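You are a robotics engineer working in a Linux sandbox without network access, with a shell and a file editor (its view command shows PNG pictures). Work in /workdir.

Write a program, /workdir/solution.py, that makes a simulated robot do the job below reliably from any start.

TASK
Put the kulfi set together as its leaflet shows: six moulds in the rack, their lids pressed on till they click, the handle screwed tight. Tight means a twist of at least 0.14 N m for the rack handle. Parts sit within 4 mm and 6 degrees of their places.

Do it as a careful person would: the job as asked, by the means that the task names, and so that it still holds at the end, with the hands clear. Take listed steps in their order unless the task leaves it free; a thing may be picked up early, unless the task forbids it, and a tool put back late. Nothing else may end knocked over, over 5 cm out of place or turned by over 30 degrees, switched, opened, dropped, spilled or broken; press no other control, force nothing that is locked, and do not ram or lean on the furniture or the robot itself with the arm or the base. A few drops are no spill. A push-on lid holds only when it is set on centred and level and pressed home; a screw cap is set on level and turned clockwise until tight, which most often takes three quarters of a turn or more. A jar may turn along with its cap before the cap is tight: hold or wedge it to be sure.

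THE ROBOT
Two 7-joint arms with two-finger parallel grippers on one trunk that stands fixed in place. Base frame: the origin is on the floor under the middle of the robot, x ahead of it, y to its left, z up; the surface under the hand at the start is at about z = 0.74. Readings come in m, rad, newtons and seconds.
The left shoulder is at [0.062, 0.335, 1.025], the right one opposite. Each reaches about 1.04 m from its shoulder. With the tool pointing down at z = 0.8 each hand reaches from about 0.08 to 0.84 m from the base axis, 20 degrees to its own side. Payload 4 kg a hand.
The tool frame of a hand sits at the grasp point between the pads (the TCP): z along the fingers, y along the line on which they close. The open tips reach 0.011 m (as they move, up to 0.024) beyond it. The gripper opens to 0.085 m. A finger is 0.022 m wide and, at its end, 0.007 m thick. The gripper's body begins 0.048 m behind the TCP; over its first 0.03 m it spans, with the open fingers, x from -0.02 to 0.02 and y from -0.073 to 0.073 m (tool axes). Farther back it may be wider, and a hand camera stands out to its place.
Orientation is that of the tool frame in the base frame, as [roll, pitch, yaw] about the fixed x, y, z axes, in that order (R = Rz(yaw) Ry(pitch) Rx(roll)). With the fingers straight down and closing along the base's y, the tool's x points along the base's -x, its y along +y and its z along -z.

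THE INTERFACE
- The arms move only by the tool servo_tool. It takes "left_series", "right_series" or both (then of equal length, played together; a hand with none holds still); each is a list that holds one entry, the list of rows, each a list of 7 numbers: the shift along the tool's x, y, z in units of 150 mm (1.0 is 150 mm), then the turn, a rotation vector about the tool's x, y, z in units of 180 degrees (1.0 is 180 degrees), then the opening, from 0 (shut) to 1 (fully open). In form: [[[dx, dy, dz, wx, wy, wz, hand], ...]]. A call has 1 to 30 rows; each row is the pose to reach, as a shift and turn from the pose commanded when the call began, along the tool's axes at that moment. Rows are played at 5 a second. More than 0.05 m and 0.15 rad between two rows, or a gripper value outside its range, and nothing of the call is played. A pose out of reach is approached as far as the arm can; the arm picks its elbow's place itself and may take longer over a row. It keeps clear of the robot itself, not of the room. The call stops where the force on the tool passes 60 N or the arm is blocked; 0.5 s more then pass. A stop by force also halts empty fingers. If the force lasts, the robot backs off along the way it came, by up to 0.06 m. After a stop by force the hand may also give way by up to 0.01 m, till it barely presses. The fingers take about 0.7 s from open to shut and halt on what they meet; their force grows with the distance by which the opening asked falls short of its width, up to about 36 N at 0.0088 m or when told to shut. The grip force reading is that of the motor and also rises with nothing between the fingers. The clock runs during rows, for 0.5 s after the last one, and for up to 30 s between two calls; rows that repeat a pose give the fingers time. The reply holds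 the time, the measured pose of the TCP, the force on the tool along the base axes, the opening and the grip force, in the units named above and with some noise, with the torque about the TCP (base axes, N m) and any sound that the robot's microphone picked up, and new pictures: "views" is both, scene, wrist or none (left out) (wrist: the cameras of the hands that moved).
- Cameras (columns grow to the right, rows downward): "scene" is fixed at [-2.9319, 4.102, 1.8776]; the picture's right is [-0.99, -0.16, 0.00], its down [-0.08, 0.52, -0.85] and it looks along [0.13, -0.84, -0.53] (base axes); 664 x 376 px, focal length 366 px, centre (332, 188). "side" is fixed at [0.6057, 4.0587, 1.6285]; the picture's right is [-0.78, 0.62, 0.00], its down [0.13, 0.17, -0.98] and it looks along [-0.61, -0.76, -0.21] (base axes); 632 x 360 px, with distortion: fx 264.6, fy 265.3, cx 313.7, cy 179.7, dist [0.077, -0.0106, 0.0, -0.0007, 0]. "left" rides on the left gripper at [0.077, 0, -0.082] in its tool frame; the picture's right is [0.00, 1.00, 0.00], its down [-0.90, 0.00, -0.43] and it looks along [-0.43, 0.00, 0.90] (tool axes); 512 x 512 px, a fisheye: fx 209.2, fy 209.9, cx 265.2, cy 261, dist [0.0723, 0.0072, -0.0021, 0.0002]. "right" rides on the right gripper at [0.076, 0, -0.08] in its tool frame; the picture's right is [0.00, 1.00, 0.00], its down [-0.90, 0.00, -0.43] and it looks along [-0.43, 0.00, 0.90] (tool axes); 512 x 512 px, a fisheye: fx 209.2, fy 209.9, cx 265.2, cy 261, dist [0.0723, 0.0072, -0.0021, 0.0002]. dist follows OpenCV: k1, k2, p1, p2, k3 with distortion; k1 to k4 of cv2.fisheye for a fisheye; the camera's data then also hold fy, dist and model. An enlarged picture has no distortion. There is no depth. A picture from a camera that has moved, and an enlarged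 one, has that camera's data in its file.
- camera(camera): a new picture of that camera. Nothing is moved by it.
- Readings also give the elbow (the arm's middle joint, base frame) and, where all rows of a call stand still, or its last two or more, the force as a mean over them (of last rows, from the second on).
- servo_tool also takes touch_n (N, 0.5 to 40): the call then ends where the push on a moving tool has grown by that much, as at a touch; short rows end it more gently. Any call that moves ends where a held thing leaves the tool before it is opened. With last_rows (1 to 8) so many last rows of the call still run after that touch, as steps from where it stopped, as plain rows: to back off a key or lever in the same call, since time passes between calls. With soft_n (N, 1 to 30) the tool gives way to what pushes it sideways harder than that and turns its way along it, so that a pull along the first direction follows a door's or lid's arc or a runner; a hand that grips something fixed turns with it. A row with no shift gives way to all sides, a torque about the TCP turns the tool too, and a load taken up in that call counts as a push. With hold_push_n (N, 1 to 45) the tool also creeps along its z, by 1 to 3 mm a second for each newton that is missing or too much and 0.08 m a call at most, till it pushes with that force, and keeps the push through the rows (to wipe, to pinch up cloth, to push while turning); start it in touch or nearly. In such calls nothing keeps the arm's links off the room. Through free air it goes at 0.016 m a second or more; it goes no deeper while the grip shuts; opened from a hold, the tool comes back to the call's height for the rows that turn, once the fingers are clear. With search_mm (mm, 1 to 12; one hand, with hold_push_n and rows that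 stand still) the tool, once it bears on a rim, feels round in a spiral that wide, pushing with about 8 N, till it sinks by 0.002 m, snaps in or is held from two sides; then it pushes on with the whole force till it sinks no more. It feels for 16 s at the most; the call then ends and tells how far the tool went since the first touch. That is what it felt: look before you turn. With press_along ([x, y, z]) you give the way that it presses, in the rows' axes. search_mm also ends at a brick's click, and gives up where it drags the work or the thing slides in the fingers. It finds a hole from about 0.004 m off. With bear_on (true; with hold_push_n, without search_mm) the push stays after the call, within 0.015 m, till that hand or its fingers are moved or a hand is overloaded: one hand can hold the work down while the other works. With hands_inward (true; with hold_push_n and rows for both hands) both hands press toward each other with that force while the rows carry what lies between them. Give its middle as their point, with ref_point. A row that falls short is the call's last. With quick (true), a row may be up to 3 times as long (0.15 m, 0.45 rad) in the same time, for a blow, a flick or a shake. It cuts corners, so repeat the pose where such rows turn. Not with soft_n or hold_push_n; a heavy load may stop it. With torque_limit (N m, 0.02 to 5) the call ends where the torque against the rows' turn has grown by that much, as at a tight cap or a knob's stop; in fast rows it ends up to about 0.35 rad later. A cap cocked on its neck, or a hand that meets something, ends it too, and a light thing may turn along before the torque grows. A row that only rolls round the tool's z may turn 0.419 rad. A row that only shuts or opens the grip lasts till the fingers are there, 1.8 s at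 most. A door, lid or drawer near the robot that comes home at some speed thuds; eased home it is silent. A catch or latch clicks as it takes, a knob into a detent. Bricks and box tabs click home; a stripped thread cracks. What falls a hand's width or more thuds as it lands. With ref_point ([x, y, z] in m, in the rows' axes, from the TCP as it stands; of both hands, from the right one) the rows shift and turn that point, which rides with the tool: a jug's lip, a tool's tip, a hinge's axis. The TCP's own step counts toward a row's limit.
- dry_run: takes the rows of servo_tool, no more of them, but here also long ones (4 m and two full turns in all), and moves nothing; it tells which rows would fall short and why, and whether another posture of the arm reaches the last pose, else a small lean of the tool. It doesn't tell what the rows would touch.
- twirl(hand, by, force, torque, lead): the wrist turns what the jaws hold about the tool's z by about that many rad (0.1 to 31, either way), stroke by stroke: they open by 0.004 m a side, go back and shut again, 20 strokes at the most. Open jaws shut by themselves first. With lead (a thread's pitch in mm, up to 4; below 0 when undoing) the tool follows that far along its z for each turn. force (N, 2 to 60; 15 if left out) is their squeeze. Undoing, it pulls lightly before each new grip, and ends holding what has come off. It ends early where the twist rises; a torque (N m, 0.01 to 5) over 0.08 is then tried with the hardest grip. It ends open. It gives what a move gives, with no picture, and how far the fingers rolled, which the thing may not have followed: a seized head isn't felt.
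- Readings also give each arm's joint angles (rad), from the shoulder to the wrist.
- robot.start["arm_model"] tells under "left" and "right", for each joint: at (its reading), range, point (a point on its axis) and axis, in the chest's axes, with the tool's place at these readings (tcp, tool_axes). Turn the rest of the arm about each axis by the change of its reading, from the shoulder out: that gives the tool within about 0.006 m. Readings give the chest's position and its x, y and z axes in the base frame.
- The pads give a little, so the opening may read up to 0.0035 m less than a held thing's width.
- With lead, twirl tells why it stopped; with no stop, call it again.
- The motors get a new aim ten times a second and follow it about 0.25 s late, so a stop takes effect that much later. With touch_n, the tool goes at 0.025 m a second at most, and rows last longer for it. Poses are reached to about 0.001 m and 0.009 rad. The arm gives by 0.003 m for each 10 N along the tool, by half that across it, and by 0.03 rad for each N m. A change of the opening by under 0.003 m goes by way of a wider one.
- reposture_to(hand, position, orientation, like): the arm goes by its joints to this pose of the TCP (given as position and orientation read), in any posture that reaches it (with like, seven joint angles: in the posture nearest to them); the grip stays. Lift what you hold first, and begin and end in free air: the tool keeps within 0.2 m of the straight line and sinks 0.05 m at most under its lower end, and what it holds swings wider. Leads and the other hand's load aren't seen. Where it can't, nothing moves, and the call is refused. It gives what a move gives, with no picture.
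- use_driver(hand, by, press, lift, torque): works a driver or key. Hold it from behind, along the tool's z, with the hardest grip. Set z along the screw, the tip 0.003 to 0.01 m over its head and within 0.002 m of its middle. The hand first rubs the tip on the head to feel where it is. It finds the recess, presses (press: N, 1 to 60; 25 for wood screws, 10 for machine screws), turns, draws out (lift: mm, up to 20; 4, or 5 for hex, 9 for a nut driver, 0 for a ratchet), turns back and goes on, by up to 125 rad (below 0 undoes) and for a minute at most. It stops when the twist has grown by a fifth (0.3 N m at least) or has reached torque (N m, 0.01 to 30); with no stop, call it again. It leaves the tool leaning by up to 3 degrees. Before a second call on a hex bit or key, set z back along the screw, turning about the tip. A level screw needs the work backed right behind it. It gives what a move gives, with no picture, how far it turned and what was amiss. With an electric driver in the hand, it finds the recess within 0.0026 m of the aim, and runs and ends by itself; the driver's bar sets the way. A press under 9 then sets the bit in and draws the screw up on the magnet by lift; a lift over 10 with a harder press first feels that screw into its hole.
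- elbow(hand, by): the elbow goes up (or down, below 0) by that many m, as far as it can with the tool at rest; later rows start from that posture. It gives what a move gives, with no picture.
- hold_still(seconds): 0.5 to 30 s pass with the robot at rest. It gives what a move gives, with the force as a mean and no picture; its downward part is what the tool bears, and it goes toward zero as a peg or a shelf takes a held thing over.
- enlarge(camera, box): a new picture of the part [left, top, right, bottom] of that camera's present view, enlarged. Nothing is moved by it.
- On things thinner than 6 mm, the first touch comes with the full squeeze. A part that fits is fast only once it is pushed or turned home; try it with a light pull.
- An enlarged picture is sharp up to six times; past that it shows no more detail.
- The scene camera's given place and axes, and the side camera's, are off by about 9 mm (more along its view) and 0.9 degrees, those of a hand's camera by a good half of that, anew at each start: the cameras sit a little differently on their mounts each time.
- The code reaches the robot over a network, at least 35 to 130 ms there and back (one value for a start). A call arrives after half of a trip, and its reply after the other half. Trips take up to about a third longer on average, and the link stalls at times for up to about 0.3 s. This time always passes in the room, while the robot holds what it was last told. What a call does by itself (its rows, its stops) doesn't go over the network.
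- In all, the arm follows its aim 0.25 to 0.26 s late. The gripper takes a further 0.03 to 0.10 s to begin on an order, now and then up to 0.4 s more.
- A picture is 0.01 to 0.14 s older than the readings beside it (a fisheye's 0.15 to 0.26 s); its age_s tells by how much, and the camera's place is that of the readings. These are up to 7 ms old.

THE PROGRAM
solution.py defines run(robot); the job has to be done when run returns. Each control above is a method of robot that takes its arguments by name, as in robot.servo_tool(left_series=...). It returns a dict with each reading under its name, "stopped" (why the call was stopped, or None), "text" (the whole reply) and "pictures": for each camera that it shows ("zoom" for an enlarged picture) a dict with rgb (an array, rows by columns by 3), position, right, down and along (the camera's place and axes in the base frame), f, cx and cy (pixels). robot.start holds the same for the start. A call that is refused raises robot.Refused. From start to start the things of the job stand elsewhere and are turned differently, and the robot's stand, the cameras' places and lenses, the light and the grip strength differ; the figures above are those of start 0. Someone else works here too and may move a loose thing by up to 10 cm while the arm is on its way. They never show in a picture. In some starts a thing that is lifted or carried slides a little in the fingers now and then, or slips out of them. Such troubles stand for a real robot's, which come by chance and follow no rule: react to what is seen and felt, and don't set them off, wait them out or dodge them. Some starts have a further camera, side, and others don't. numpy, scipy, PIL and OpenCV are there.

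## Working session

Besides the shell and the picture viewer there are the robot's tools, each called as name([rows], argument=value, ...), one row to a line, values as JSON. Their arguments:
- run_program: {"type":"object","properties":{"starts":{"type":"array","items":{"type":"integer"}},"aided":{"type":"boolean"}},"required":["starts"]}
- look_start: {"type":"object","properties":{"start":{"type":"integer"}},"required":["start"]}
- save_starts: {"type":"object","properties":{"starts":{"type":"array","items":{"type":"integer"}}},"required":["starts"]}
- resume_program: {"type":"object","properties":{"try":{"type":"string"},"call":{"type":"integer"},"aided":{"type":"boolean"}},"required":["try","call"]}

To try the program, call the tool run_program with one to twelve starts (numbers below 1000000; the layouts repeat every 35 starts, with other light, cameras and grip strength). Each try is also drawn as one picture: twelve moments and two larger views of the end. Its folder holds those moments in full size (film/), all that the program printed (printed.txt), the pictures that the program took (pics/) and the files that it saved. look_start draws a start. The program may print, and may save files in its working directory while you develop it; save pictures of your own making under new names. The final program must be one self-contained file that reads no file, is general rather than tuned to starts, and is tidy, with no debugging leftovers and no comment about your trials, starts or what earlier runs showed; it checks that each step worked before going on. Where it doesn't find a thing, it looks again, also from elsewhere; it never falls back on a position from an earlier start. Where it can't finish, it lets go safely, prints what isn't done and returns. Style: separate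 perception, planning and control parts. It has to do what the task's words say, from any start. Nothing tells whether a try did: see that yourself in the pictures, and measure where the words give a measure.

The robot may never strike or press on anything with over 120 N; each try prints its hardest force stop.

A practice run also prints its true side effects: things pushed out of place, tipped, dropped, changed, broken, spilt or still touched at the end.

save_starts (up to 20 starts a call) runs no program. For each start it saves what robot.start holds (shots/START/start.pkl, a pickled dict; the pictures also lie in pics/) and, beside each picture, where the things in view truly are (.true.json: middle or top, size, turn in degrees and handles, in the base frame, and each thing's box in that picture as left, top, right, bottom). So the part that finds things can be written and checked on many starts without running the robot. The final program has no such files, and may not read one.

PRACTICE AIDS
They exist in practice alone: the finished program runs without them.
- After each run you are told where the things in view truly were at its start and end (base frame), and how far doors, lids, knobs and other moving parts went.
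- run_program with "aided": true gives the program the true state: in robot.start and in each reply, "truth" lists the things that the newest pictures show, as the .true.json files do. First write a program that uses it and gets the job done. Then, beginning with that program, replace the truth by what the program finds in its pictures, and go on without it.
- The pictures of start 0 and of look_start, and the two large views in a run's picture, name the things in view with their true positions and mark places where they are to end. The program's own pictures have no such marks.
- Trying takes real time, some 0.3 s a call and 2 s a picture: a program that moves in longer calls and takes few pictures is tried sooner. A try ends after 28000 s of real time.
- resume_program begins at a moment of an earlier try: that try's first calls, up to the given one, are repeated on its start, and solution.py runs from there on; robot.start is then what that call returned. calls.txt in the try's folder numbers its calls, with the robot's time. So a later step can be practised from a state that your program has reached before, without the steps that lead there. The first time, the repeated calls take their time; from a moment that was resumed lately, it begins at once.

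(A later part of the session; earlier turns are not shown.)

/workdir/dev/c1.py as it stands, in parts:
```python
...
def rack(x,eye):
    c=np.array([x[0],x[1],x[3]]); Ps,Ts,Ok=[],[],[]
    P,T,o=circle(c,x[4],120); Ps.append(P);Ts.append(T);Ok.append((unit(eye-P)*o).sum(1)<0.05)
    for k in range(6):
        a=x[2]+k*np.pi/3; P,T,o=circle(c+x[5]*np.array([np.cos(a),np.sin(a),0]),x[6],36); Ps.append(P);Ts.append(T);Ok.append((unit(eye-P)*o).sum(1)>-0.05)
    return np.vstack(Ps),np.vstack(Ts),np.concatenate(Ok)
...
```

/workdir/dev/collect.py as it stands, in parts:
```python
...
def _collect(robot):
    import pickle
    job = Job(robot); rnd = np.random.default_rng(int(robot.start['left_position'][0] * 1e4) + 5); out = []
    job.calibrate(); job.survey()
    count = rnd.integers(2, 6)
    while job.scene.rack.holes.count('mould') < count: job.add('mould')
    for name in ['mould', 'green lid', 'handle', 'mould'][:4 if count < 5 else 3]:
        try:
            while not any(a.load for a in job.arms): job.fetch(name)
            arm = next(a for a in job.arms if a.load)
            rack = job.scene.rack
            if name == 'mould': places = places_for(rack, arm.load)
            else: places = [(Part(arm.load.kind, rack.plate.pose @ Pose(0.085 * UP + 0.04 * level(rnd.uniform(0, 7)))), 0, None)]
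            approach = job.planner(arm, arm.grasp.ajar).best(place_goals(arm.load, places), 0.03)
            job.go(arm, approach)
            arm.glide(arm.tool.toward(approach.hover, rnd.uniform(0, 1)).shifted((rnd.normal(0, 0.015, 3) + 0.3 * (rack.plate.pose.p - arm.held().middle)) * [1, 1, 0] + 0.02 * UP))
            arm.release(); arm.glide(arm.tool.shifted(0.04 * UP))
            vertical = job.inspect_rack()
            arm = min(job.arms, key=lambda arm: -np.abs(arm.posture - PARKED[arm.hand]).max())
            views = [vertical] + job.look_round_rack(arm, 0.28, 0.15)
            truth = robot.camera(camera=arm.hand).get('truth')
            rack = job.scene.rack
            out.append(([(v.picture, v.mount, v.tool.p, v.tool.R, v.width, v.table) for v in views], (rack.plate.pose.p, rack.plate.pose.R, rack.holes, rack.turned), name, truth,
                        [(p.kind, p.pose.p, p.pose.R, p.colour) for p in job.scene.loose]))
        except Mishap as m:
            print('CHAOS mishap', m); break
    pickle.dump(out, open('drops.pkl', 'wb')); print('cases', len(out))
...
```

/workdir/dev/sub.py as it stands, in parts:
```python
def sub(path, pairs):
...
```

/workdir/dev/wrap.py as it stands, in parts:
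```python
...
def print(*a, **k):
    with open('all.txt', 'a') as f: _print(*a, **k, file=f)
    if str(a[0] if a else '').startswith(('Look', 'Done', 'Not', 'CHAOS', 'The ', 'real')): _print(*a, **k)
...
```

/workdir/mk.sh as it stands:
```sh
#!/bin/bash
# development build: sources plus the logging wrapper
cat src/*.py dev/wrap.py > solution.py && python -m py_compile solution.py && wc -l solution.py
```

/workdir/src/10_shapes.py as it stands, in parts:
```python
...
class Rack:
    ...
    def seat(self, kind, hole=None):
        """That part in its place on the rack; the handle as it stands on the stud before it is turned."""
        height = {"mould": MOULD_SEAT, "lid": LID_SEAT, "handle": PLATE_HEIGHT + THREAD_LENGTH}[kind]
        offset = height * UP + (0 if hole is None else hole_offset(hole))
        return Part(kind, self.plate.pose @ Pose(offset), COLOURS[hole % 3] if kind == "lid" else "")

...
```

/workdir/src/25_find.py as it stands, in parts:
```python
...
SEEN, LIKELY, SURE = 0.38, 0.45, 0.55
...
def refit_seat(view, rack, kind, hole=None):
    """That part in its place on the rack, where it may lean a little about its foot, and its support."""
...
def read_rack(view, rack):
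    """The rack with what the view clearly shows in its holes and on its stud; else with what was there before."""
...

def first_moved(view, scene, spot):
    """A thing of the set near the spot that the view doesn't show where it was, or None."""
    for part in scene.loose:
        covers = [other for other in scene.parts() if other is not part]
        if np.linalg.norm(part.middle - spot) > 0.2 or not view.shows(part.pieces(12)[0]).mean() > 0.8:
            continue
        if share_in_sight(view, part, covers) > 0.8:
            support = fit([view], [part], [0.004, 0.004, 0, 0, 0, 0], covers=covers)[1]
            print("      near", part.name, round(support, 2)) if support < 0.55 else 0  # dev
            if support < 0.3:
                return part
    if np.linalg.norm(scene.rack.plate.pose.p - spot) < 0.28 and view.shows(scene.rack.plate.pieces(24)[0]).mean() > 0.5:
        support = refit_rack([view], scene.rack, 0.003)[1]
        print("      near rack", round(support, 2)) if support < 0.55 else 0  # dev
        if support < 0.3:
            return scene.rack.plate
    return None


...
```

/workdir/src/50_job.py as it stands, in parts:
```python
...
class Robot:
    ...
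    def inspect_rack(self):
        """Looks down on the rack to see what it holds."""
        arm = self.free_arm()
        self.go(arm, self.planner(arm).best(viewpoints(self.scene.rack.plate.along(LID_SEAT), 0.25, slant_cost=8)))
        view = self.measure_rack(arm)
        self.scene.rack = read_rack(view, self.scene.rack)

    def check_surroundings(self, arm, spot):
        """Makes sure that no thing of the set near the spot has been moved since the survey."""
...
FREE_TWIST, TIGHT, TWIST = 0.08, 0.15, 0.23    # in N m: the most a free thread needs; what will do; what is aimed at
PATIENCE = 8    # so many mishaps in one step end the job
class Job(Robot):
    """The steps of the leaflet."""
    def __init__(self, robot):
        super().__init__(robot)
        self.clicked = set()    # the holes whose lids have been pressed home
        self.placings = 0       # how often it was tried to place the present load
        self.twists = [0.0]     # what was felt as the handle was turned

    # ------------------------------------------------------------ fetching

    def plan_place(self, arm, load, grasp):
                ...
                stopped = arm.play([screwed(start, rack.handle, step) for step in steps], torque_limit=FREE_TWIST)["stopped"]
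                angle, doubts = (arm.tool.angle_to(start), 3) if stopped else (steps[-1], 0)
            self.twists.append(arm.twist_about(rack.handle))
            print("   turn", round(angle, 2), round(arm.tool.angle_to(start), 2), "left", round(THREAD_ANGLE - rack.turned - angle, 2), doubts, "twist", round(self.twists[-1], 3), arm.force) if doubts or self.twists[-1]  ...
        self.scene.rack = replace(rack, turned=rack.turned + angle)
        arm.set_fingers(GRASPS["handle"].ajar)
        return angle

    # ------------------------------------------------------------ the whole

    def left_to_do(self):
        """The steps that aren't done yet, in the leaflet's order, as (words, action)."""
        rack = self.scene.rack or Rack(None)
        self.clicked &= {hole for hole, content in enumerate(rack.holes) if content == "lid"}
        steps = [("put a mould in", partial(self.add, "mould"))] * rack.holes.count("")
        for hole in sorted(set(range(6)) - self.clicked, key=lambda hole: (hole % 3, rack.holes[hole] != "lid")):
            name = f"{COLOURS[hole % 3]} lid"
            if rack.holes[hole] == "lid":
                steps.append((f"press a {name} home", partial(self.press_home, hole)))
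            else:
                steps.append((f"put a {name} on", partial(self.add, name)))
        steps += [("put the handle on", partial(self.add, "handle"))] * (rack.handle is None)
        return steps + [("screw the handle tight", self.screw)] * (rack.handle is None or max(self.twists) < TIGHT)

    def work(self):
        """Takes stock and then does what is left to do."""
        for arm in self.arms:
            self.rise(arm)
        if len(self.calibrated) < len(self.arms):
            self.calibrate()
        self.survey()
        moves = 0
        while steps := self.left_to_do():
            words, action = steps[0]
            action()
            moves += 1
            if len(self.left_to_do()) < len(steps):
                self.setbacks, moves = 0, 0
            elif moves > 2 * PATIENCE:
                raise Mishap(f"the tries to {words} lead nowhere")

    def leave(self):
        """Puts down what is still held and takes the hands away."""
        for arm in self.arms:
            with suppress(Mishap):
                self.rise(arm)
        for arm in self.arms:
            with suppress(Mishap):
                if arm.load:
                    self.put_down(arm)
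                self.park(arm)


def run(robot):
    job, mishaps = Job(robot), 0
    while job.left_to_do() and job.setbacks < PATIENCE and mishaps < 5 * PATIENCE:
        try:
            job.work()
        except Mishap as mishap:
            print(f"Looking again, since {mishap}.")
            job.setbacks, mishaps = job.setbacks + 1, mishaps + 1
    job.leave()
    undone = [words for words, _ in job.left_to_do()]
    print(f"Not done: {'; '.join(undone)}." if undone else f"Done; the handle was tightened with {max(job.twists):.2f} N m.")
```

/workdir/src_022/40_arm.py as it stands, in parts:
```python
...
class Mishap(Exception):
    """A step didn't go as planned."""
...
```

resume_program(try="022_start108", call=346, aided=true)

```text
start 108: the program ran to its end; ended at 798 s after 79 calls; force stops 0; side effects: none; picture: runs/027_start108/film.png
truly, at the start (base frame, m): kulfi rack middle [0.618, -0.113, 0.773], turned -92.0 degrees; kulfi mould middle [0.424, -0.071, 0.752], turned 140.0 degrees; kulfi mould middle [0.524, -0.283, 0.752], turned -31.0 degrees; kulfi mould middle [0.551, 0.066, 0.752], turned 140.0 degrees; kulfi mould middle [0.618, -0.303, 0.752], turned -14.0 degrees; kulfi mould middle [0.708, 0.054, 0.752], turned 146.0 degrees; kulfi mould middle [0.696, -0.273, 0.752], turned -27.0 degrees; green mould lid middle [0.803, 0.072, 0.747], turned 7.0 degrees; yellow mould lid middle [0.436, -0.326, 0.747], turned -86.0 degrees; pink mould lid middle [0.698, 0.173, 0.747], turned 103.0 degrees; green mould lid middle [0.748, -0.407, 0.747], turned 63.0 degrees; yellow mould lid middle [0.803, 0.181, 0.747], turned -27.0 degrees; pink mould lid middle [0.764, -0.281, 0.747], turned -24.0 degrees; rack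 handle middle [0.784, -0.085, 0.783], turned 53.0 degrees; pan support middle [0.595, 0.38, 0.766], turned -90.0 degrees; crown cover middle [0.715, 0.255, 0.747], turned -90.0 degrees
truly, at the end (base frame, m): kulfi rack middle [0.617, -0.113, 0.773], turned -93.0 degrees; kulfi mould middle [0.669, -0.088, 0.787], turned -48.0 degrees; kulfi mould middle [0.667, -0.145, 0.787], turned 73.0 degrees; kulfi mould middle [0.62, -0.056, 0.787], turned -79.0 degrees; kulfi mould middle [0.566, -0.14, 0.787], turned -33.0 degrees; kulfi mould middle [0.613, -0.171, 0.787], turned 12.0 degrees; kulfi mould middle [0.567, -0.08, 0.787], turned -48.0 degrees; green mould lid middle [0.613, -0.171, 0.829], turned -11.0 degrees; yellow mould lid middle [0.667, -0.145, 0.829], turned -28.0 degrees; pink mould lid middle [0.569, -0.141, 0.83], turned 117.0 degrees; green mould lid middle [0.62, -0.056, 0.829], turned 90.0 degrees; yellow mould lid middle [0.567, -0.081, 0.829], turned -95.0 degrees; pink mould lid middle [0.669, -0.088, 0.829], turned 49.0 degrees; rack handle middle [0.784, -0.085, 0.783], turned 53.0 degrees; kulfi leaflet middle [0.95, -0.15, 0.873], turned -90.0 degrees; pan support middle [0.595, 0.38, 0.766], turned -90.0 degrees
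   rack quality 0.3 [np.float64(0.74), np.float64(0.65), np.float64(0.74)]
   survey -0.49199999999999977 [ 0.619  -0.1142  0.74  ] [('handle', [0.784, -0.086, 0.783])] 8
   rack 0.88 [-0.1  0.6  0. ] 0.4
== before
   0 [-0.5 -0.7 -0.1] 0.93 [([-0.7, -0.3, 0.0], 0)]
   1 [-0.6  0.7 -0. ] 0.9 [([-0.7, 0.4, 2.0], 0)]
   2 [-0.4 -0.7 -0.3] 0.77 [([-0.9, -0.7, 0.0], 0)]
   3 [-0.   0.2 -0.3] 0.81 [([-0.1, 0.5, 0.0], 0)]
   4 [ 1.3  1.1 -0.3] 0.87 [([0.9, 1.8, 0.0], 0)]
   5 [ 0.1  0.  -0.1] 0.91 [([0.1, 0.9, 0.0], 0)]
   rack 0.75 [-0.6 -0.1  0. ] 0.7
pushed [-1.   0.2  1.4] stopped in row 12 (right hand): the force on the tool changed by as much as was asked; the commanded pose now lies on the row's line, as far along as the tool got None
   rack 0.77 [1.  0.6 0. ] 0.3
pushed [-0.7  0.6  0.6] stopped in row 13 (right hand): the force on the tool changed by as much as was asked; the commanded pose now lies on the row's line, as far along as the tool got None
   rack 0.76 [-3.  -0.5  0. ] 0.9
pushed [-0.4 -1.   0.1] stopped in row 13 (right hand): the force on the tool changed by as much as was asked; the commanded pose now lies on the row's line, as far along as the tool got None
   rack 0.87 [0.5 0.4 0. ] 0.8
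== pushed
   0 [-0.7 -0.7 -0.1] 0.94 [([-1.2, -0.7, 0.0], 0)]
   1 [ 1.6 -2.1 -0.2] 0.85 [([2.1, -2.7, 2.0], 3)]
   2 [ 4.6 -0.8 -0.1] 0.27 [([6.6, -1.8, 1.0], 6)]
   3 [ 0.   0.2 -0.3] 0.83 [([-0.2, -0.0, 0.0], 0)]
   4 [-4.5  1.8 -0.5] 0.85 [([-4.6, 1.9, 1.0], 5)]
   5 [-0.   0.1 -0.1] 0.92 [([-0.1, 0.1, 0.0], 0)]
   rack 0.73 [-0.1 -0.3  0. ] 0.8
   press home 1 True -0.5 [-1.1 -0.6 15.4]
   rack 0.7 [0.3 0.4 0. ] 0.2
   press home 4 False -0.1 [ 2.5  0.2 10.1]
   rack 0.79 [-0.1 -0.4  0. ] 0.8
   press home 2 False 0.5 [-5.9  0.3 17.4]
   rack 0.84 [ 0.2 -0.   0. ] 0.0
== pressed
   0 [-0.5 -0.7 -0.2] 0.91 [([-1.4, -0.4, 0.0], 0)]
   1 [-1.5  0.3 -0.2] 0.85 [([-2.1, -0.2, 0.0], 0)]
   2 [ 3.9 -2.5 -0.5] 0.73 [([4.2, -2.4, 1.0], 4)]
   3 [-0.1  0.2 -0.3] 0.78 [([0.3, 0.3, 0.0], 0)]
   4 [ 2.1  0.8 -0.2] 0.84 [([2.0, 1.1, 0.0], 0)]
   5 [ 0.1 -0.1 -0.1] 0.9 [([-0.3, 0.3, 0.0], 0)]
```

```bash
cd /workdir && cat > dev/ed.py <<'E'
from sub import sub
sub('src/25_find.py',[
('''def first_moved(view''','''def lids_astray(view, rack):
    """The holes whose lids the view doesn't show in their places."""
    fits = {hole: refit_seat(view, rack, "lid", hole) for hole in range(6)}
    print("   lids", [(round(float(np.linalg.norm(lid.middle - rack.seat("lid", hole).middle)) * 1000, 1), round(float(s), 2)) for hole, (lid, s) in fits.items()])  # dev
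    return {hole for hole, (lid, support) in fits.items()
            if support < SEEN or np.linalg.norm(lid.middle - rack.seat("lid", hole).middle) > 0.0035}


def first_moved(view'''),
])
sub('src/50_job.py',[
('''        """Looks down on the rack to see what it holds."""''','''        """Looks down on the rack to see what it holds. Returns the view."""'''),
('''        self.scene.rack = read_rack(view, self.scene.rack)
''','''        self.scene.rack = read_rack(view, self.scene.rack)
        return view
'''),
('''        self.twists = [0.0]     # what was felt as the handle was turned
''','''        self.twists = [0.0]     # what was felt as the handle was turned
        self.approved = False   # whether the finished set has passed a last look
        self.fewest = np.inf    # the fewest steps that were ever left to do
'''),
('''    # ------------------------------------------------------------ the whole
''','''    # ------------------------------------------------------------ the whole

    def look_over(self):
        """Checks the finished set. A lid that is off its place, since its mould leans, has to be pressed once more."""
        view = self.inspect_rack()
        self.clicked -= lids_astray(view, self.scene.rack)
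        if len(self.left_to_do()) > 1:
            raise Mishap("the set isn't as the leaflet shows it")
        self.approved = True
'''),
('''        return steps + [("screw the handle tight", self.screw)] * (rack.handle is None or max(self.twists) < TIGHT)
''','''        steps += [("screw the handle tight", self.screw)] * (rack.handle is None or max(self.twists) < TIGHT)
        return steps + [("look the set over", self.look_over)] * (not self.approved)
'''),
(('''        moves = 0
        while steps''','''    def leave('''),'''        moves = 0
        while steps := self.left_to_do():
            words, action = steps[0]
            if len(steps) < self.fewest:
                self.fewest, self.setbacks, moves = len(steps), 0, 0
            if moves > PATIENCE:
                raise Mishap(f"the tries to {words} lead nowhere")
            action()
            moves += 1

'''),
(('''    job, mishaps = Job(robot), 0''','''    job.leave()'''),'''    job = Job(robot)
    while job.left_to_do() and job.setbacks < PATIENCE:
        try:
            job.work()
        except Mishap as mishap:
            print(f"Looking again, since {mishap}.")
            job.setbacks += 1
'''),
])
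E
python dev/ed.py; sed -n '/def look_over/,$p' src/50_job.py
```

```text
    def look_over(self):
        """Checks the finished set. A lid that is off its place, since its mould leans, has to be pressed once more."""
        view = self.inspect_rack()
        self.clicked -= lids_astray(view, self.scene.rack)
        if len(self.left_to_do()) > 1:
            raise Mishap("the set isn't as the leaflet shows it")
        self.approved = True

    def left_to_do(self):
        """The steps that aren't done yet, in the leaflet's order, as (words, action)."""
        rack = self.scene.rack or Rack(None)
        self.clicked &= {hole for hole, content in enumerate(rack.holes) if content == "lid"}
        steps = [("put a mould in", partial(self.add, "mould"))] * rack.holes.count("")
        for hole in sorted(set(range(6)) - self.clicked, key=lambda hole: (hole % 3, rack.holes[hole] != "lid")):
            name = f"{COLOURS[hole % 3]} lid"
            if rack.holes[hole] == "lid":
                steps.append((f"press a {name} home", partial(self.press_home, hole)))
            else:
                steps.append((f"put a {name} on", partial(self.add, name)))
        steps += [("put the handle on", partial(self.add, "handle"))] * (rack.handle is None)
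        steps += [("screw the handle tight", self.screw)] * (rack.handle is None or max(self.twists) < TIGHT)
        return steps + [("look the set over", self.look_over)] * (not self.approved)

    def work(self):
        """Takes stock and then does what is left to do."""
        for arm in self.arms:
            self.rise(arm)
        if len(self.calibrated) < len(self.arms):
            self.calibrate()
        self.survey()
        moves = 0
        while steps := self.left_to_do():
            words, action = steps[0]
            if len(steps) < self.fewest:
                self.fewest, self.setbacks, moves = len(steps), 0, 0
            if moves > PATIENCE:
                raise Mishap(f"the tries to {words} lead nowhere")
            action()
            moves += 1

    def leave(self):
        """Puts down what is still held and takes the hands away."""
        for arm in self.arms:
            with suppress(Mishap):
                self.rise(arm)
        for arm in self.arms:
            with suppress(Mishap):
                if arm.load:
                    self.put_down(arm)
                self.park(arm)


def run(robot):
    job = Job(robot)
    while job.left_to_do() and job.setbacks < PATIENCE:
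        try:
            job.work()
        except Mishap as mishap:
            print(f"Looking again, since {mishap}.")
            job.setbacks += 1
    job.leave()
    undone = [words for words, _ in job.left_to_do()]
    print(f"Not done: {'; '.join(undone)}." if undone else f"Done; the handle was tightened with {max(job.twists):.2f} N m.")
```

```bash
cd /workdir && ./mk.sh; grep -c "CHAOS drops" solution.py; df -h /workdir | tail -1
```

```text
2142 solution.py
0
/dev/vda        252G  6.6G   75G   9% /
```

run_program(starts=[175,176,177,179,181,184,185,188,190,191,192,194])

```text
start 175: the program ran to its end; ended at 1146 s after 600 calls; force stops 0; side effects: none; picture: runs/028_start175/film.png
truly, at the start (base frame, m): kulfi rack middle [0.646, -0.131, 0.773], turned -94.0 degrees; kulfi mould middle [0.506, 0.003, 0.752], turned 157.0 degrees; kulfi mould middle [0.57, -0.325, 0.752], turned -33.0 degrees; kulfi mould middle [0.602, 0.036, 0.752], turned 166.0 degrees; kulfi mould middle [0.664, -0.322, 0.752], turned -19.0 degrees; kulfi mould middle [0.683, 0.101, 0.752], turned 140.0 degrees; kulfi mould middle [0.74, -0.349, 0.752], turned -9.0 degrees; green mould lid middle [0.497, -0.087, 0.747], turned 172.0 degrees; yellow mould lid middle [0.458, -0.293, 0.747], turned 173.0 degrees; pink mould lid middle [0.443, 0.127, 0.747], turned 158.0 degrees; green mould lid middle [0.827, -0.231, 0.747], turned 144.0 degrees; yellow mould lid middle [0.655, 0.206, 0.747], turned -35.0 degrees; pink mould lid middle [0.868, -0.394, 0.747], turned 40.0 degrees; rack handle middle [0.867, -0.078, 0.783], turned 154.0 degrees; crown cover middle [0.765, 0.255, 0.747], turned -90.0 degrees; pan support middle [0.645, 0.38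, 0.766], turned -90.0 degrees
truly, at the end (base frame, m): kulfi rack middle [0.646, -0.131, 0.773], turned -97.0 degrees; kulfi mould middle [0.693, -0.166, 0.787], turned 67.0 degrees; kulfi mould middle [0.601, -0.097, 0.787], turned -46.0 degrees; kulfi mould middle [0.654, -0.074, 0.787], turned -68.0 degrees; kulfi mould middle [0.64, -0.189, 0.787], turned 36.0 degrees; kulfi mould middle [0.7, -0.11, 0.787], turned -83.0 degrees; kulfi mould middle [0.592, -0.152, 0.787], turned 67.0 degrees; green mould lid middle [0.654, -0.074, 0.829], turned -166.0 degrees; yellow mould lid middle [0.693, -0.166, 0.829], turned -134.0 degrees; pink mould lid middle [0.7, -0.11, 0.829], turned 60.0 degrees; green mould lid middle [0.64, -0.189, 0.829], turned 147.0 degrees; yellow mould lid middle [0.601, -0.097, 0.829], turned -133.0 degrees; pink mould lid middle [0.592, -0.152, 0.829], turned 3.0 degrees; rack handle middle [0.646, -0.131, 0.837], turned 116.0 degrees
Looking again, since the right fingers shut to 0.000 m, which doesn't fit the green lid.
Done; the handle was tightened with 0.41 N m.
real 1378 s, cpu 125 s, 322 MB

start 176: the program ran to its end; ended at 1016 s after 540 calls; force stops 0; side effects: none; picture: runs/028_start176/film.png
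truly, at the start (base frame, m): kulfi rack middle [0.574, -0.185, 0.773], turned -80.0 degrees; kulfi mould middle [0.519, -0.016, 0.752], turned 162.0 degrees; kulfi mould middle [0.51, -0.384, 0.752], turned -42.0 degrees; kulfi mould middle [0.726, -0.134, 0.752], turned 134.0 degrees; kulfi mould middle [0.604, -0.368, 0.752], turned -24.0 degrees; kulfi mould middle [0.607, -0.02, 0.752], turned 118.0 degrees; kulfi mould middle [0.732, -0.382, 0.752], turned -9.0 degrees; green mould lid middle [0.394, 0.056, 0.747], turned -120.0 degrees; yellow mould lid middle [0.643, -0.476, 0.747], turned 154.0 degrees; pink mould lid middle [0.533, 0.099, 0.747], turned -96.0 degrees; green mould lid middle [0.361, -0.459, 0.747], turned -118.0 degrees; yellow mould lid middle [0.696, 0.091, 0.747], turned 13.0 degrees; pink mould lid middle [0.751, -0.256, 0.747], turned -89.0 degrees; rack handle middle [0.657, 0.184, 0.783], turned 71.0 degrees; pan support middle [0.595, 0.33, 0.766], turned -90.0 degrees; crown cover middle [0.715, 0.205, 0.747], turned -90.0 degrees
truly, at the end (base frame, m): kulfi rack middle [0.575, -0.185, 0.773], turned -82.0 degrees; kulfi mould middle [0.622, -0.149, 0.787], turned -82.0 degrees; kulfi mould middle [0.528, -0.221, 0.787], turned 49.0 degrees; kulfi mould middle [0.584, -0.243, 0.787], turned 8.0 degrees; kulfi mould middle [0.567, -0.126, 0.787], turned -55.0 degrees; kulfi mould middle [0.629, -0.205, 0.787], turned -81.0 degrees; kulfi mould middle [0.522, -0.164, 0.787], turned -36.0 degrees; green mould lid middle [0.584, -0.243, 0.829], turned -171.0 degrees; yellow mould lid middle [0.522, -0.164, 0.829], turned 164.0 degrees; pink mould lid middle [0.622, -0.149, 0.829], turned 154.0 degrees; green mould lid middle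 [0.567, -0.126, 0.829], turned -79.0 degrees; yellow mould lid middle [0.629, -0.205, 0.829], turned 8.0 degrees; pink mould lid middle [0.528, -0.221, 0.829], turned -93.0 degrees; rack handle middle [0.575, -0.185, 0.837], turned 36.0 degrees; pan support middle [0.595, 0.33, 0.766], turned -90.0 degrees
Done; the handle was tightened with 0.28 N m.
real 1213 s, cpu 86 s, 361 MB

start 177: the program ran to its end; ended at 1024 s after 553 calls; force stops 0; side effects: none; picture: runs/028_start177/film.png
truly, at the start (base frame, m): kulfi rack middle [0.534, -0.128, 0.773], turned -98.0 degrees; kulfi mould middle [0.463, 0.033, 0.752], turned -178.0 degrees; kulfi mould middle [0.522, -0.29, 0.752], turned -36.0 degrees; kulfi mould middle [0.566, 0.045, 0.752], turned -178.0 degrees; kulfi mould middle [0.608, -0.338, 0.752], turned -19.0 degrees; kulfi mould middle [0.72, 0.05, 0.752], turned 163.0 degrees; kulfi mould middle [0.692, -0.329, 0.752], turned -39.0 degrees; green mould lid middle [0.789, -0.054, 0.747], turned -49.0 degrees; yellow mould lid middle [0.791, -0.325, 0.747], turned -170.0 degrees; pink mould lid middle [0.581, 0.156, 0.747], turned -136.0 degrees; green mould lid middle [0.431, -0.399, 0.747], turned 178.0 degrees; yellow mould lid middle [0.339, 0.105, 0.747], turned 101.0 degrees; pink mould lid middle [0.716, -0.07, 0.747], turned 14.0 degrees; rack handle middle [0.808, 0.065, 0.783], turned -11.0 degrees; pan support middle [0.595, 0.38, 0.766], turned -90.0 degrees; crown cover middle [0.715, 0.255, 0.747], turned -90.0 degrees
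truly, at the end (base frame, m): kulfi rack middle [0.532, -0.128, 0.773], turned -100.0 degrees; kulfi mould middle [0.543, -0.07, 0.787], turned -84.0 degrees; kulfi mould middle [0.479, -0.147, 0.787], turned -43.0 degrees; kulfi mould middle [0.586, -0.108, 0.787], turned -87.0 degrees; kulfi mould middle [0.489, -0.091, 0.787], turned -25.0 degrees; kulfi mould middle [0.522, -0.186, 0.787], turned 5.0 degrees; kulfi mould middle [0.578, -0.165, 0.787], turned 140.0 degrees; green mould lid middle [0.522, -0.186, 0.829], turned -90.0 degrees; yellow mould lid middle [0.578, -0.165, 0.829], turned -119.0 degrees; pink mould lid middle [0.586, -0.108, 0.829], turned -116.0 degrees; green mould lid middle [0.543, -0.07, 0.829], turned -162.0 degrees; yellow mould lid middle [0.489, -0.091, 0.829], turned 76.0 degrees; pink mould lid middle [0.479, -0.147, 0.829], turned 94.0 degrees; rack handle middle [0.532, -0.128, 0.837], turned -66.0 degrees; pan support middle [0.595, 0.38, 0.766], turned -90.0 degrees
Done; the handle was tightened with 0.36 N m.
real 1249 s, cpu 98 s, 301 MB

start 179: the program ran to its end; ended at 1007 s after 543 calls; force stops 0; side effects: none; picture: runs/028_start179/film.png
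truly, at the start (base frame, m): kulfi rack middle [0.625, -0.129, 0.773], turned -173.0 degrees; kulfi mould middle [0.446, 0.039, 0.752], turned -162.0 degrees; kulfi mould middle [0.446, -0.26, 0.752], turned -66.0 degrees; kulfi mould middle [0.595, 0.057, 0.752], turned 169.0 degrees; kulfi mould middle [0.564, -0.298, 0.752], turned -37.0 degrees; kulfi mould middle [0.768, 0.004, 0.752], turned 145.0 degrees; kulfi mould middle [0.69, -0.307, 0.752], turned -5.0 degrees; green mould lid middle [0.474, -0.135, 0.747], turned 70.0 degrees; yellow mould lid middle [0.824, -0.398, 0.747], turned -89.0 degrees; pink mould lid middle [0.648, 0.177, 0.747], turned 12.0 degrees; green mould lid middle [0.759, -0.205, 0.747], turned -89.0 degrees; yellow mould lid middle [0.663, 0.03, 0.747], turned -89.0 degrees; pink mould lid middle [0.408, -0.382, 0.747], turned -38.0 degrees; rack handle middle [0.809, -0.139, 0.783], turned 26.0 degrees; crown cover middle [0.715, 0.255, 0.747], turned -90.0 degrees; pan support middle [0.595, 0.38, 0.766], turned -90.0 degrees
truly, at the end (base frame, m): kulfi rack middle [0.624, -0.132, 0.773], turned -174.0 degrees; kulfi mould middle [0.649, -0.078, 0.787], turned -83.0 degrees; kulfi mould middle [0.601, -0.186, 0.787], turned 6.0 degrees; kulfi mould middle [0.683, -0.124, 0.787], turned -69.0 degrees; kulfi mould middle [0.591, -0.084, 0.787], turned -52.0 degrees; kulfi mould middle [0.567, -0.138, 0.787], turned 22.0 degrees; kulfi mould middle [0.658, -0.178, 0.787], turned 55.0 degrees; green mould lid middle [0.649, -0.078, 0.829], turned 76.0 degrees; yellow mould lid middle [0.591, -0.084, 0.829], turned -37.0 degrees; pink mould lid middle [0.567, -0.138, 0.829], turned -71.0 degrees; green mould lid middle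 [0.601, -0.186, 0.829], turned -97.0 degrees; yellow mould lid middle [0.658, -0.178, 0.829], turned -112.0 degrees; pink mould lid middle [0.683, -0.124, 0.829], turned 59.0 degrees; rack handle middle [0.624, -0.132, 0.837], turned 53.0 degrees; pan support middle [0.595, 0.38, 0.766], turned -90.0 degrees
The mould didn't go into its place.
Done; the handle was tightened with 0.25 N m.
real 1205 s, cpu 87 s, 306 MB

start 181: the program ran to its end; ended at 1102 s after 596 calls; force stops 0; side effects: none; picture: runs/028_start181/film.png
truly, at the start (base frame, m): kulfi rack middle [0.499, -0.181, 0.773], turned -91.0 degrees; kulfi mould middle [0.434, -0.022, 0.752], turned -166.0 degrees; kulfi mould middle [0.474, -0.36, 0.752], turned -23.0 degrees; kulfi mould middle [0.537, 0.011, 0.752], turned 152.0 degrees; kulfi mould middle [0.574, -0.386, 0.752], turned 4.0 degrees; kulfi mould middle [0.615, 0.008, 0.752], turned 135.0 degrees; kulfi mould middle [0.663, -0.359, 0.752], turned -22.0 degrees; green mould lid middle [0.445, 0.201, 0.747], turned 26.0 degrees; yellow mould lid middle [0.786, -0.456, 0.747], turned 159.0 degrees; pink mould lid middle [0.767, 0.007, 0.747], turned -129.0 degrees; green mould lid middle [0.41, -0.517, 0.747], turned -23.0 degrees; yellow mould lid middle [0.779, -0.162, 0.747], turned 139.0 degrees; pink mould lid middle [0.677, -0.244, 0.747], turned -39.0 degrees; rack handle middle [0.768, -0.384, 0.783], turned -61.0 degrees; crown cover middle [0.715, 0.205, 0.747], turned -90.0 degrees; pan support middle [0.595, 0.33, 0.766], turned -90.0 degrees
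truly, at the end (base frame, m): kulfi rack middle [0.498, -0.181, 0.773], turned -93.0 degrees; kulfi mould middle [0.548, -0.213, 0.787], turned 133.0 degrees; kulfi mould middle [0.447, -0.208, 0.787], turned -32.0 degrees; kulfi mould middle [0.501, -0.125, 0.787], turned -94.0 degrees; kulfi mould middle [0.496, -0.238, 0.787], turned 131.0 degrees; kulfi mould middle [0.55, -0.154, 0.787], turned -94.0 degrees; kulfi mould middle [0.449, -0.15, 0.787], turned -30.0 degrees; green mould lid middle [0.501, -0.125, 0.829], turned 9.0 degrees; yellow mould lid middle [0.449, -0.15, 0.829], turned -98.0 degrees; pink mould lid middle [0.447, -0.208, 0.829], turned 169.0 degrees; green mould lid middle [0.496, -0.238, 0.829], turned -40.0 degrees; yellow mould lid middle [0.548, -0.213, 0.829], turned 167.0 degrees; pink mould lid middle [0.55, -0.154, 0.829], turned -101.0 degrees; rack handle middle [0.498, -0.181, 0.837], turned -2.0 degrees; pan support middle [0.595, 0.33, 0.766], turned -90.0 degrees
Looking again, since the right fingers shut to 0.000 m, which doesn't fit the green lid.
Done; the handle was tightened with 0.34 N m.
real 1332 s, cpu 120 s, 315 MB

start 184: the program ran to its end; ended at 1065 s after 554 calls; force stops 0; side effects: none; picture: runs/028_start184/film.png
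truly, at the start (base frame, m): kulfi rack middle [0.567, -0.182, 0.773], turned 74.0 degrees; kulfi mould middle [0.489, -0.006, 0.752], turned 134.0 degrees; kulfi mould middle [0.506, -0.386, 0.752], turned -37.0 degrees; kulfi mould middle [0.615, -0.01, 0.752], turned 174.0 degrees; kulfi mould middle [0.618, -0.351, 0.752], turned -33.0 degrees; kulfi mould middle [0.706, -0.004, 0.752], turned 168.0 degrees; kulfi mould middle [0.728, -0.34, 0.752], turned -32.0 degrees; green mould lid middle [0.729, -0.131, 0.747], turned 29.0 degrees; yellow mould lid middle [0.733, -0.21, 0.747], turned 22.0 degrees; pink mould lid middle [0.478, 0.142, 0.747], turned 164.0 degrees; green mould lid middle [0.416, -0.355, 0.747], turned -49.0 degrees; yellow mould lid middle [0.692, 0.11, 0.747], turned -106.0 degrees; pink mould lid middle [0.737, -0.473, 0.747], turned -119.0 degrees; rack handle middle [0.802, -0.382, 0.783], turned -70.0 degrees; crown cover middle [0.715, 0.205, 0.747], turned -90.0 degrees; pan support middle [0.595, 0.33, 0.766], turned -90.0 degrees
truly, at the end (base frame, m): kulfi rack middle [0.567, -0.183, 0.773], turned 73.0 degrees; kulfi mould middle [0.624, -0.168, 0.787], turned -79.0 degrees; kulfi mould middle [0.527, -0.141, 0.787], turned -48.0 degrees; kulfi mould middle [0.606, -0.225, 0.787], turned 60.0 degrees; kulfi mould middle [0.551, -0.237, 0.787], turned -16.0 degrees; kulfi mould middle [0.583, -0.127, 0.787], turned -76.0 degrees; kulfi mould middle [0.51, -0.196, 0.787], turned -3.0 degrees; green mould lid middle [0.551, -0.237, 0.829], turned -17.0 degrees; yellow mould lid middle [0.606, -0.225, 0.829], turned 36.0 degrees; pink mould lid middle [0.624, -0.168, 0.829], turned -167.0 degrees; green mould lid middle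 [0.583, -0.127, 0.829], turned -6.0 degrees; yellow mould lid middle [0.527, -0.141, 0.829], turned -137.0 degrees; pink mould lid middle [0.51, -0.196, 0.829], turned -90.0 degrees; rack handle middle [0.567, -0.183, 0.837], turned -69.0 degrees; pan support middle [0.595, 0.33, 0.766], turned -90.0 degrees
Done; the handle was tightened with 0.23 N m.
real 1263 s, cpu 99 s, 320 MB

start 185: the program ran to its end; ended at 1092 s after 597 calls; force stops 0; side effects: none; picture: runs/028_start185/film.png
truly, at the start (base frame, m): kulfi rack middle [0.719, -0.122, 0.773], turned -79.0 degrees; kulfi mould middle [0.638, 0.072, 0.752], turned 157.0 degrees; kulfi mould middle [0.519, -0.252, 0.752], turned -38.0 degrees; kulfi mould middle [0.701, 0.043, 0.752], turned 161.0 degrees; kulfi mould middle [0.649, -0.296, 0.752], turned -29.0 degrees; kulfi mould middle [0.799, 0.079, 0.752], turned 144.0 degrees; kulfi mould middle [0.741, -0.296, 0.752], turned 9.0 degrees; green mould lid middle [0.542, 0.041, 0.747], turned -60.0 degrees; yellow mould lid middle [0.893, -0.411, 0.747], turned -68.0 degrees; pink mould lid middle [0.641, 0.185, 0.747], turned 129.0 degrees; green mould lid middle [0.507, -0.049, 0.747], turned -132.0 degrees; yellow mould lid middle [0.534, 0.145, 0.747], turned 34.0 degrees; pink mould lid middle [0.564, -0.427, 0.747], turned 14.0 degrees
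truly, at the end (base frame, m): kulfi rack middle [0.719, -0.122, 0.773], turned -81.0 degrees; kulfi mould middle [0.73, -0.179, 0.787], turned 25.0 degrees; kulfi mould middle [0.774, -0.142, 0.787], turned -39.0 degrees; kulfi mould middle [0.71, -0.065, 0.787], turned 41.0 degrees; kulfi mould middle [0.764, -0.083, 0.787], turned -35.0 degrees; kulfi mould middle [0.665, -0.103, 0.787], turned 42.0 degrees; kulfi mould middle [0.675, -0.159, 0.787], turned -35.0 degrees; green mould lid middle [0.71, -0.065, 0.829], turned -124.0 degrees; yellow mould lid middle [0.665, -0.103, 0.829], turned -13.0 degrees; pink mould lid middle [0.764, -0.083, 0.829], turned 35.0 degrees; green mould lid middle [0.73, -0.179, 0.829], turned 177.0 degrees; yellow mould lid middle [0.774, -0.142, 0.829], turned 14.0 degrees; pink mould lid middle [0.675, -0.159, 0.829], turned 69.0 degrees; rack handle middle [0.719, -0.122, 0.837], turned 6.0 degrees
Looking again, since the right fingers shut to 0.000 m, which doesn't fit the yellow lid.
Done; the handle was tightened with 0.23 N m.
real 1345 s, cpu 101 s, 315 MB

start 188: the program ran to its end; ended at 1206 s after 607 calls; force stops 0; side effects: none; picture: runs/028_start188/film.png
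truly, at the start (base frame, m): kulfi rack middle [0.618, -0.213, 0.773], turned -94.0 degrees; kulfi mould middle [0.576, -0.053, 0.752], turned 136.0 degrees; kulfi mould middle [0.562, -0.404, 0.752], turned -52.0 degrees; kulfi mould middle [0.659, -0.03, 0.752], turned 167.0 degrees; kulfi mould middle [0.655, -0.376, 0.752], turned -7.0 degrees; kulfi mould middle [0.739, -0.049, 0.752], turned 139.0 degrees; kulfi mould middle [0.729, -0.415, 0.752], turned -24.0 degrees; green mould lid middle [0.652, 0.08, 0.747], turned 131.0 degrees; yellow mould lid middle [0.435, -0.258, 0.747], turned -136.0 degrees; pink mould lid middle [0.445, -0.133, 0.747], turned 115.0 degrees; green mould lid middle [0.58, -0.522, 0.747], turned 92.0 degrees; yellow mould lid middle [0.48, -0.047, 0.747], turned -30.0 degrees; pink mould lid middle [0.783, -0.248, 0.747], turned -163.0 degrees; rack handle middle [0.799, -0.186, 0.783], turned 101.0 degrees; pan support middle [0.645, 0.28, 0.766], turned -90.0 degrees
truly, at the end (base frame, m): kulfi rack middle [0.619, -0.212, 0.773], turned -95.0 degrees; kulfi mould middle [0.668, -0.245, 0.787], turned 70.0 degrees; kulfi mould middle [0.672, -0.189, 0.787], turned -49.0 degrees; kulfi mould middle [0.625, -0.155, 0.787], turned -79.0 degrees; kulfi mould middle [0.568, -0.237, 0.787], turned 58.0 degrees; kulfi mould middle [0.615, -0.27, 0.787], turned -6.0 degrees; kulfi mould middle [0.573, -0.179, 0.787], turned -50.0 degrees; green mould lid middle [0.625, -0.155, 0.829], turned 83.0 degrees; yellow mould lid middle [0.573, -0.179, 0.829], turned -155.0 degrees; pink mould lid middle [0.672, -0.189, 0.829], turned 6.0 degrees; green mould lid middle [0.615, -0.27, 0.829], turned 42.0 degrees; yellow mould lid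 middle [0.668, -0.245, 0.829], turned -49.0 degrees; pink mould lid middle [0.568, -0.237, 0.829], turned 119.0 degrees; rack handle middle [0.619, -0.212, 0.837], turned 133.0 degrees
Looking again, since the mould is no longer where it was.
Looking again, since the way down isn't free for the right hand.
Done; the handle was tightened with 0.24 N m.
real 1446 s, cpu 165 s, 353 MB

start 190: the program ran to its end; ended at 1127 s after 602 calls; force stops 0; side effects: none; picture: runs/028_start190/film.png
truly, at the start (base frame, m): kulfi rack middle [0.578, -0.147, 0.773], turned -90.0 degrees; kulfi mould middle [0.515, 0.091, 0.752], turned 178.0 degrees; kulfi mould middle [0.447, -0.274, 0.752], turned -34.0 degrees; kulfi mould middle [0.615, 0.069, 0.752], turned 161.0 degrees; kulfi mould middle [0.588, -0.298, 0.752], turned -18.0 degrees; kulfi mould middle [0.721, -0.051, 0.752], turned 140.0 degrees; kulfi mould middle [0.685, -0.345, 0.752], turned -6.0 degrees; green mould lid middle [0.792, 0.101, 0.747], turned 72.0 degrees; yellow mould lid middle [0.784, -0.266, 0.747], turned 54.0 degrees; pink mould lid middle [0.528, -0.013, 0.747], turned 48.0 degrees; green mould lid middle [0.498, -0.438, 0.747], turned 107.0 degrees; yellow mould lid middle [0.311, 0.022, 0.747], turned 134.0 degrees; pink mould lid middle [0.417, -0.15, 0.747], turned 73.0 degrees; rack handle middle [0.717, -0.196, 0.783], turned -108.0 degrees; crown cover middle [0.715, 0.255, 0.747], turned -90.0 degrees; pan support middle [0.595, 0.38, 0.766], turned -90.0 degrees
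truly, at the end (base frame, m): kulfi rack middle [0.579, -0.149, 0.773], turned -91.0 degrees; kulfi mould middle [0.579, -0.09, 0.787], turned -90.0 degrees; kulfi mould middle [0.629, -0.179, 0.787], turned 58.0 degrees; kulfi mould middle [0.631, -0.12, 0.787], turned -76.0 degrees; kulfi mould middle [0.528, -0.119, 0.787], turned -29.0 degrees; kulfi mould middle [0.577, -0.207, 0.787], turned 14.0 degrees; kulfi mould middle [0.527, -0.178, 0.787], turned 15.0 degrees; green mould lid middle [0.579, -0.09, 0.829], turned 57.0 degrees; yellow mould lid middle [0.528, -0.119, 0.829], turned 114.0 degrees; pink mould lid middle [0.631, -0.12, 0.829], turned 60.0 degrees; green mould lid middle [0.577, -0.207, 0.829], turned 47.0 degrees; yellow mould lid middle [0.629, -0.179, 0.829], turned 89.0 degrees; pink mould lid middle [0.527, -0.178, 0.829], turned -18.0 degrees; rack handle middle [0.579, -0.149, 0.837], turned -78.0 degrees; pan support middle [0.595, 0.38, 0.766], turned -90.0 degrees
Looking again, since the right fingers shut to 0.000 m, which doesn't fit the pink lid.
Done; the handle was tightened with 0.36 N m.
real 1373 s, cpu 124 s, 327 MB

start 191: the program ran to its end; ended at 979 s after 536 calls; force stops 0; side effects: none; picture: runs/028_start191/film.png
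truly, at the start (base frame, m): kulfi rack middle [0.579, -0.229, 0.773], turned -73.0 degrees; kulfi mould middle [0.426, -0.124, 0.752], turned 164.0 degrees; kulfi mould middle [0.466, -0.406, 0.752], turned -20.0 degrees; kulfi mould middle [0.517, -0.043, 0.752], turned 136.0 degrees; kulfi mould middle [0.592, -0.436, 0.752], turned 6.0 degrees; kulfi mould middle [0.614, -0.036, 0.752], turned 175.0 degrees; kulfi mould middle [0.765, -0.33, 0.752], turned -41.0 degrees; green mould lid middle [0.431, 0.021, 0.747], turned -138.0 degrees; yellow mould lid middle [0.475, -0.54, 0.747], turned -36.0 degrees; pink mould lid middle [0.739, -0.2, 0.747], turned -102.0 degrees; green mould lid middle [0.854, -0.432, 0.747], turned -110.0 degrees; yellow mould lid middle [0.713, -0.012, 0.747], turned 122.0 degrees; pink mould lid middle [0.786, -0.479, 0.747], turned -92.0 degrees; rack handle middle [0.797, -0.036, 0.783], turned 111.0 degrees; crown cover middle [0.715, 0.155, 0.747], turned -90.0 degrees; pan support middle [0.595, 0.28, 0.766], turned -90.0 degrees
truly, at the end (base frame, m): kulfi rack middle [0.58, -0.229, 0.773], turned -75.0 degrees; kulfi mould middle [0.637, -0.242, 0.787], turned -75.0 degrees; kulfi mould middle [0.565, -0.173, 0.787], turned -28.0 degrees; kulfi mould middle [0.538, -0.269, 0.787], turned -14.0 degrees; kulfi mould middle [0.525, -0.213, 0.787], turned -14.0 degrees; kulfi mould middle [0.596, -0.284, 0.787], turned 59.0 degrees; kulfi mould middle [0.621, -0.188, 0.787], turned -60.0 degrees; green mould lid middle [0.596, -0.284, 0.829], turned 133.0 degrees; yellow mould lid middle [0.525, -0.213, 0.829], turned -51.0 degrees; pink mould lid middle [0.621, -0.188, 0.829], turned -147.0 degrees; green mould lid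 middle [0.565, -0.173, 0.829], turned -79.0 degrees; yellow mould lid middle [0.637, -0.242, 0.829], turned 109.0 degrees; pink mould lid middle [0.538, -0.269, 0.829], turned -92.0 degrees; rack handle middle [0.58, -0.229, 0.837], turned 143.0 degrees; pan support middle [0.595, 0.28, 0.766], turned -90.0 degrees
Done; the handle was tightened with 0.31 N m.
real 1176 s, cpu 85 s, 366 MB

start 192: the program ran to its end; ended at 1125 s after 606 calls; force stops 0; side effects: none; picture: runs/028_start192/film.png
truly, at the start (base frame, m): kulfi rack middle [0.628, -0.121, 0.773], turned -84.0 degrees; kulfi mould middle [0.527, 0.051, 0.752], turned 149.0 degrees; kulfi mould middle [0.53, -0.35, 0.752], turned -46.0 degrees; kulfi mould middle [0.604, 0.091, 0.752], turned 139.0 degrees; kulfi mould middle [0.612, -0.279, 0.752], turned -25.0 degrees; kulfi mould middle [0.772, -0.073, 0.752], turned 161.0 degrees; kulfi mould middle [0.717, -0.287, 0.752], turned -15.0 degrees; green mould lid middle [0.422, 0.081, 0.747], turned 33.0 degrees; yellow mould lid middle [0.623, -0.442, 0.747], turned -142.0 degrees; pink mould lid middle [0.652, 0.213, 0.747], turned 101.0 degrees; green mould lid middle [0.449, -0.287, 0.747], turned -159.0 degrees; yellow mould lid middle [0.73, 0.135, 0.747], turned 57.0 degrees; pink mould lid middle [0.338, -0.3, 0.747], turned 77.0 degrees; rack handle middle [0.776, -0.187, 0.783], turned -26.0 degrees; pan support middle [0.595, 0.38, 0.766], turned -90.0 degrees; crown cover middle [0.715, 0.255, 0.747], turned -90.0 degrees
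truly, at the end (base frame, m): kulfi rack middle [0.631, -0.123, 0.773], turned -82.0 degrees; kulfi mould middle [0.676, -0.089, 0.787], turned -70.0 degrees; kulfi mould middle [0.578, -0.101, 0.787], turned -41.0 degrees; kulfi mould middle [0.686, -0.146, 0.787], turned -84.0 degrees; kulfi mould middle [0.64, -0.181, 0.787], turned 8.0 degrees; kulfi mould middle [0.586, -0.159, 0.787], turned -68.0 degrees; kulfi mould middle [0.623, -0.065, 0.787], turned -38.0 degrees; green mould lid middle [0.64, -0.181, 0.829], turned -5.0 degrees; yellow mould lid middle [0.578, -0.101, 0.829], turned -134.0 degrees; pink mould lid middle [0.586, -0.159, 0.829], turned 4.0 degrees; green mould lid middle [0.623, -0.065, 0.829], turned -121.0 degrees; yellow mould lid middle [0.686, -0.146, 0.829], turned 66.0 degrees; pink mould lid middle [0.676, -0.089, 0.829], turned 160.0 degrees; rack handle middle [0.631, -0.123, 0.837], turned 6.0 degrees; pan support middle [0.595, 0.38, 0.766], turned -90.0 degrees
The mould didn't go into its place.
Looking again, since the right fingers shut to 0.000 m, which doesn't fit the yellow lid.
Done; the handle was tightened with 0.24 N m.
real 1422 s, cpu 111 s, 372 MB

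start 194: the program ran to its end; ended at 1102 s after 622 calls; force stops 0; side effects: none; picture: runs/028_start194/film.png
truly, at the start (base frame, m): kulfi rack middle [0.751, -0.116, 0.773], turned -85.0 degrees; kulfi mould middle [0.581, 0.069, 0.752], turned 177.0 degrees; kulfi mould middle [0.618, -0.241, 0.752], turned -26.0 degrees; kulfi mould middle [0.678, 0.04, 0.752], turned 153.0 degrees; kulfi mould middle [0.69, -0.287, 0.752], turned -20.0 degrees; kulfi mould middle [0.752, 0.102, 0.752], turned 159.0 degrees; kulfi mould middle [0.762, -0.303, 0.752], turned -18.0 degrees; green mould lid middle [0.66, 0.14, 0.747], turned -173.0 degrees; yellow mould lid middle [0.667, -0.398, 0.747], turned -142.0 degrees; pink mould lid middle [0.819, 0.142, 0.747], turned 155.0 degrees; green mould lid middle [0.531, -0.194, 0.747], turned 108.0 degrees; yellow mould lid middle [0.565, 0.17, 0.747], turned -60.0 degrees; pink mould lid middle [0.578, -0.431, 0.747], turned 103.0 degrees; rack handle middle [0.528, -0.012, 0.783], turned -9.0 degrees; pan support middle [0.695, 0.38, 0.766], turned -90.0 degrees; crown cover middle [0.815, 0.255, 0.747], turned -90.0 degrees
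truly, at the end (base frame, m): kulfi rack middle [0.751, -0.116, 0.773], turned -84.0 degrees; kulfi mould middle [0.805, -0.14, 0.787], turned 80.0 degrees; kulfi mould middle [0.747, -0.058, 0.787], turned -24.0 degrees; kulfi mould middle [0.8, -0.082, 0.787], turned -57.0 degrees; kulfi mould middle [0.699, -0.092, 0.787], turned -38.0 degrees; kulfi mould middle [0.759, -0.174, 0.787], turned 21.0 degrees; kulfi mould middle [0.704, -0.15, 0.787], turned 66.0 degrees; green mould lid middle [0.759, -0.174, 0.829], turned 149.0 degrees; yellow mould lid middle [0.699, -0.092, 0.829], turned -91.0 degrees; pink mould lid middle [0.8, -0.082, 0.829], turned 71.0 degrees; green mould lid middle [0.747, -0.058, 0.829], turned 174.0 degrees; yellow mould lid middle [0.805, -0.14, 0.829], turned -84.0 degrees; pink mould lid middle [0.704, -0.15, 0.829], turned 155.0 degrees; rack handle middle [0.751, -0.116, 0.837], turned -60.0 degrees
Done; the handle was tightened with 0.24 N m.
real 1342 s, cpu 85 s, 348 MB
```

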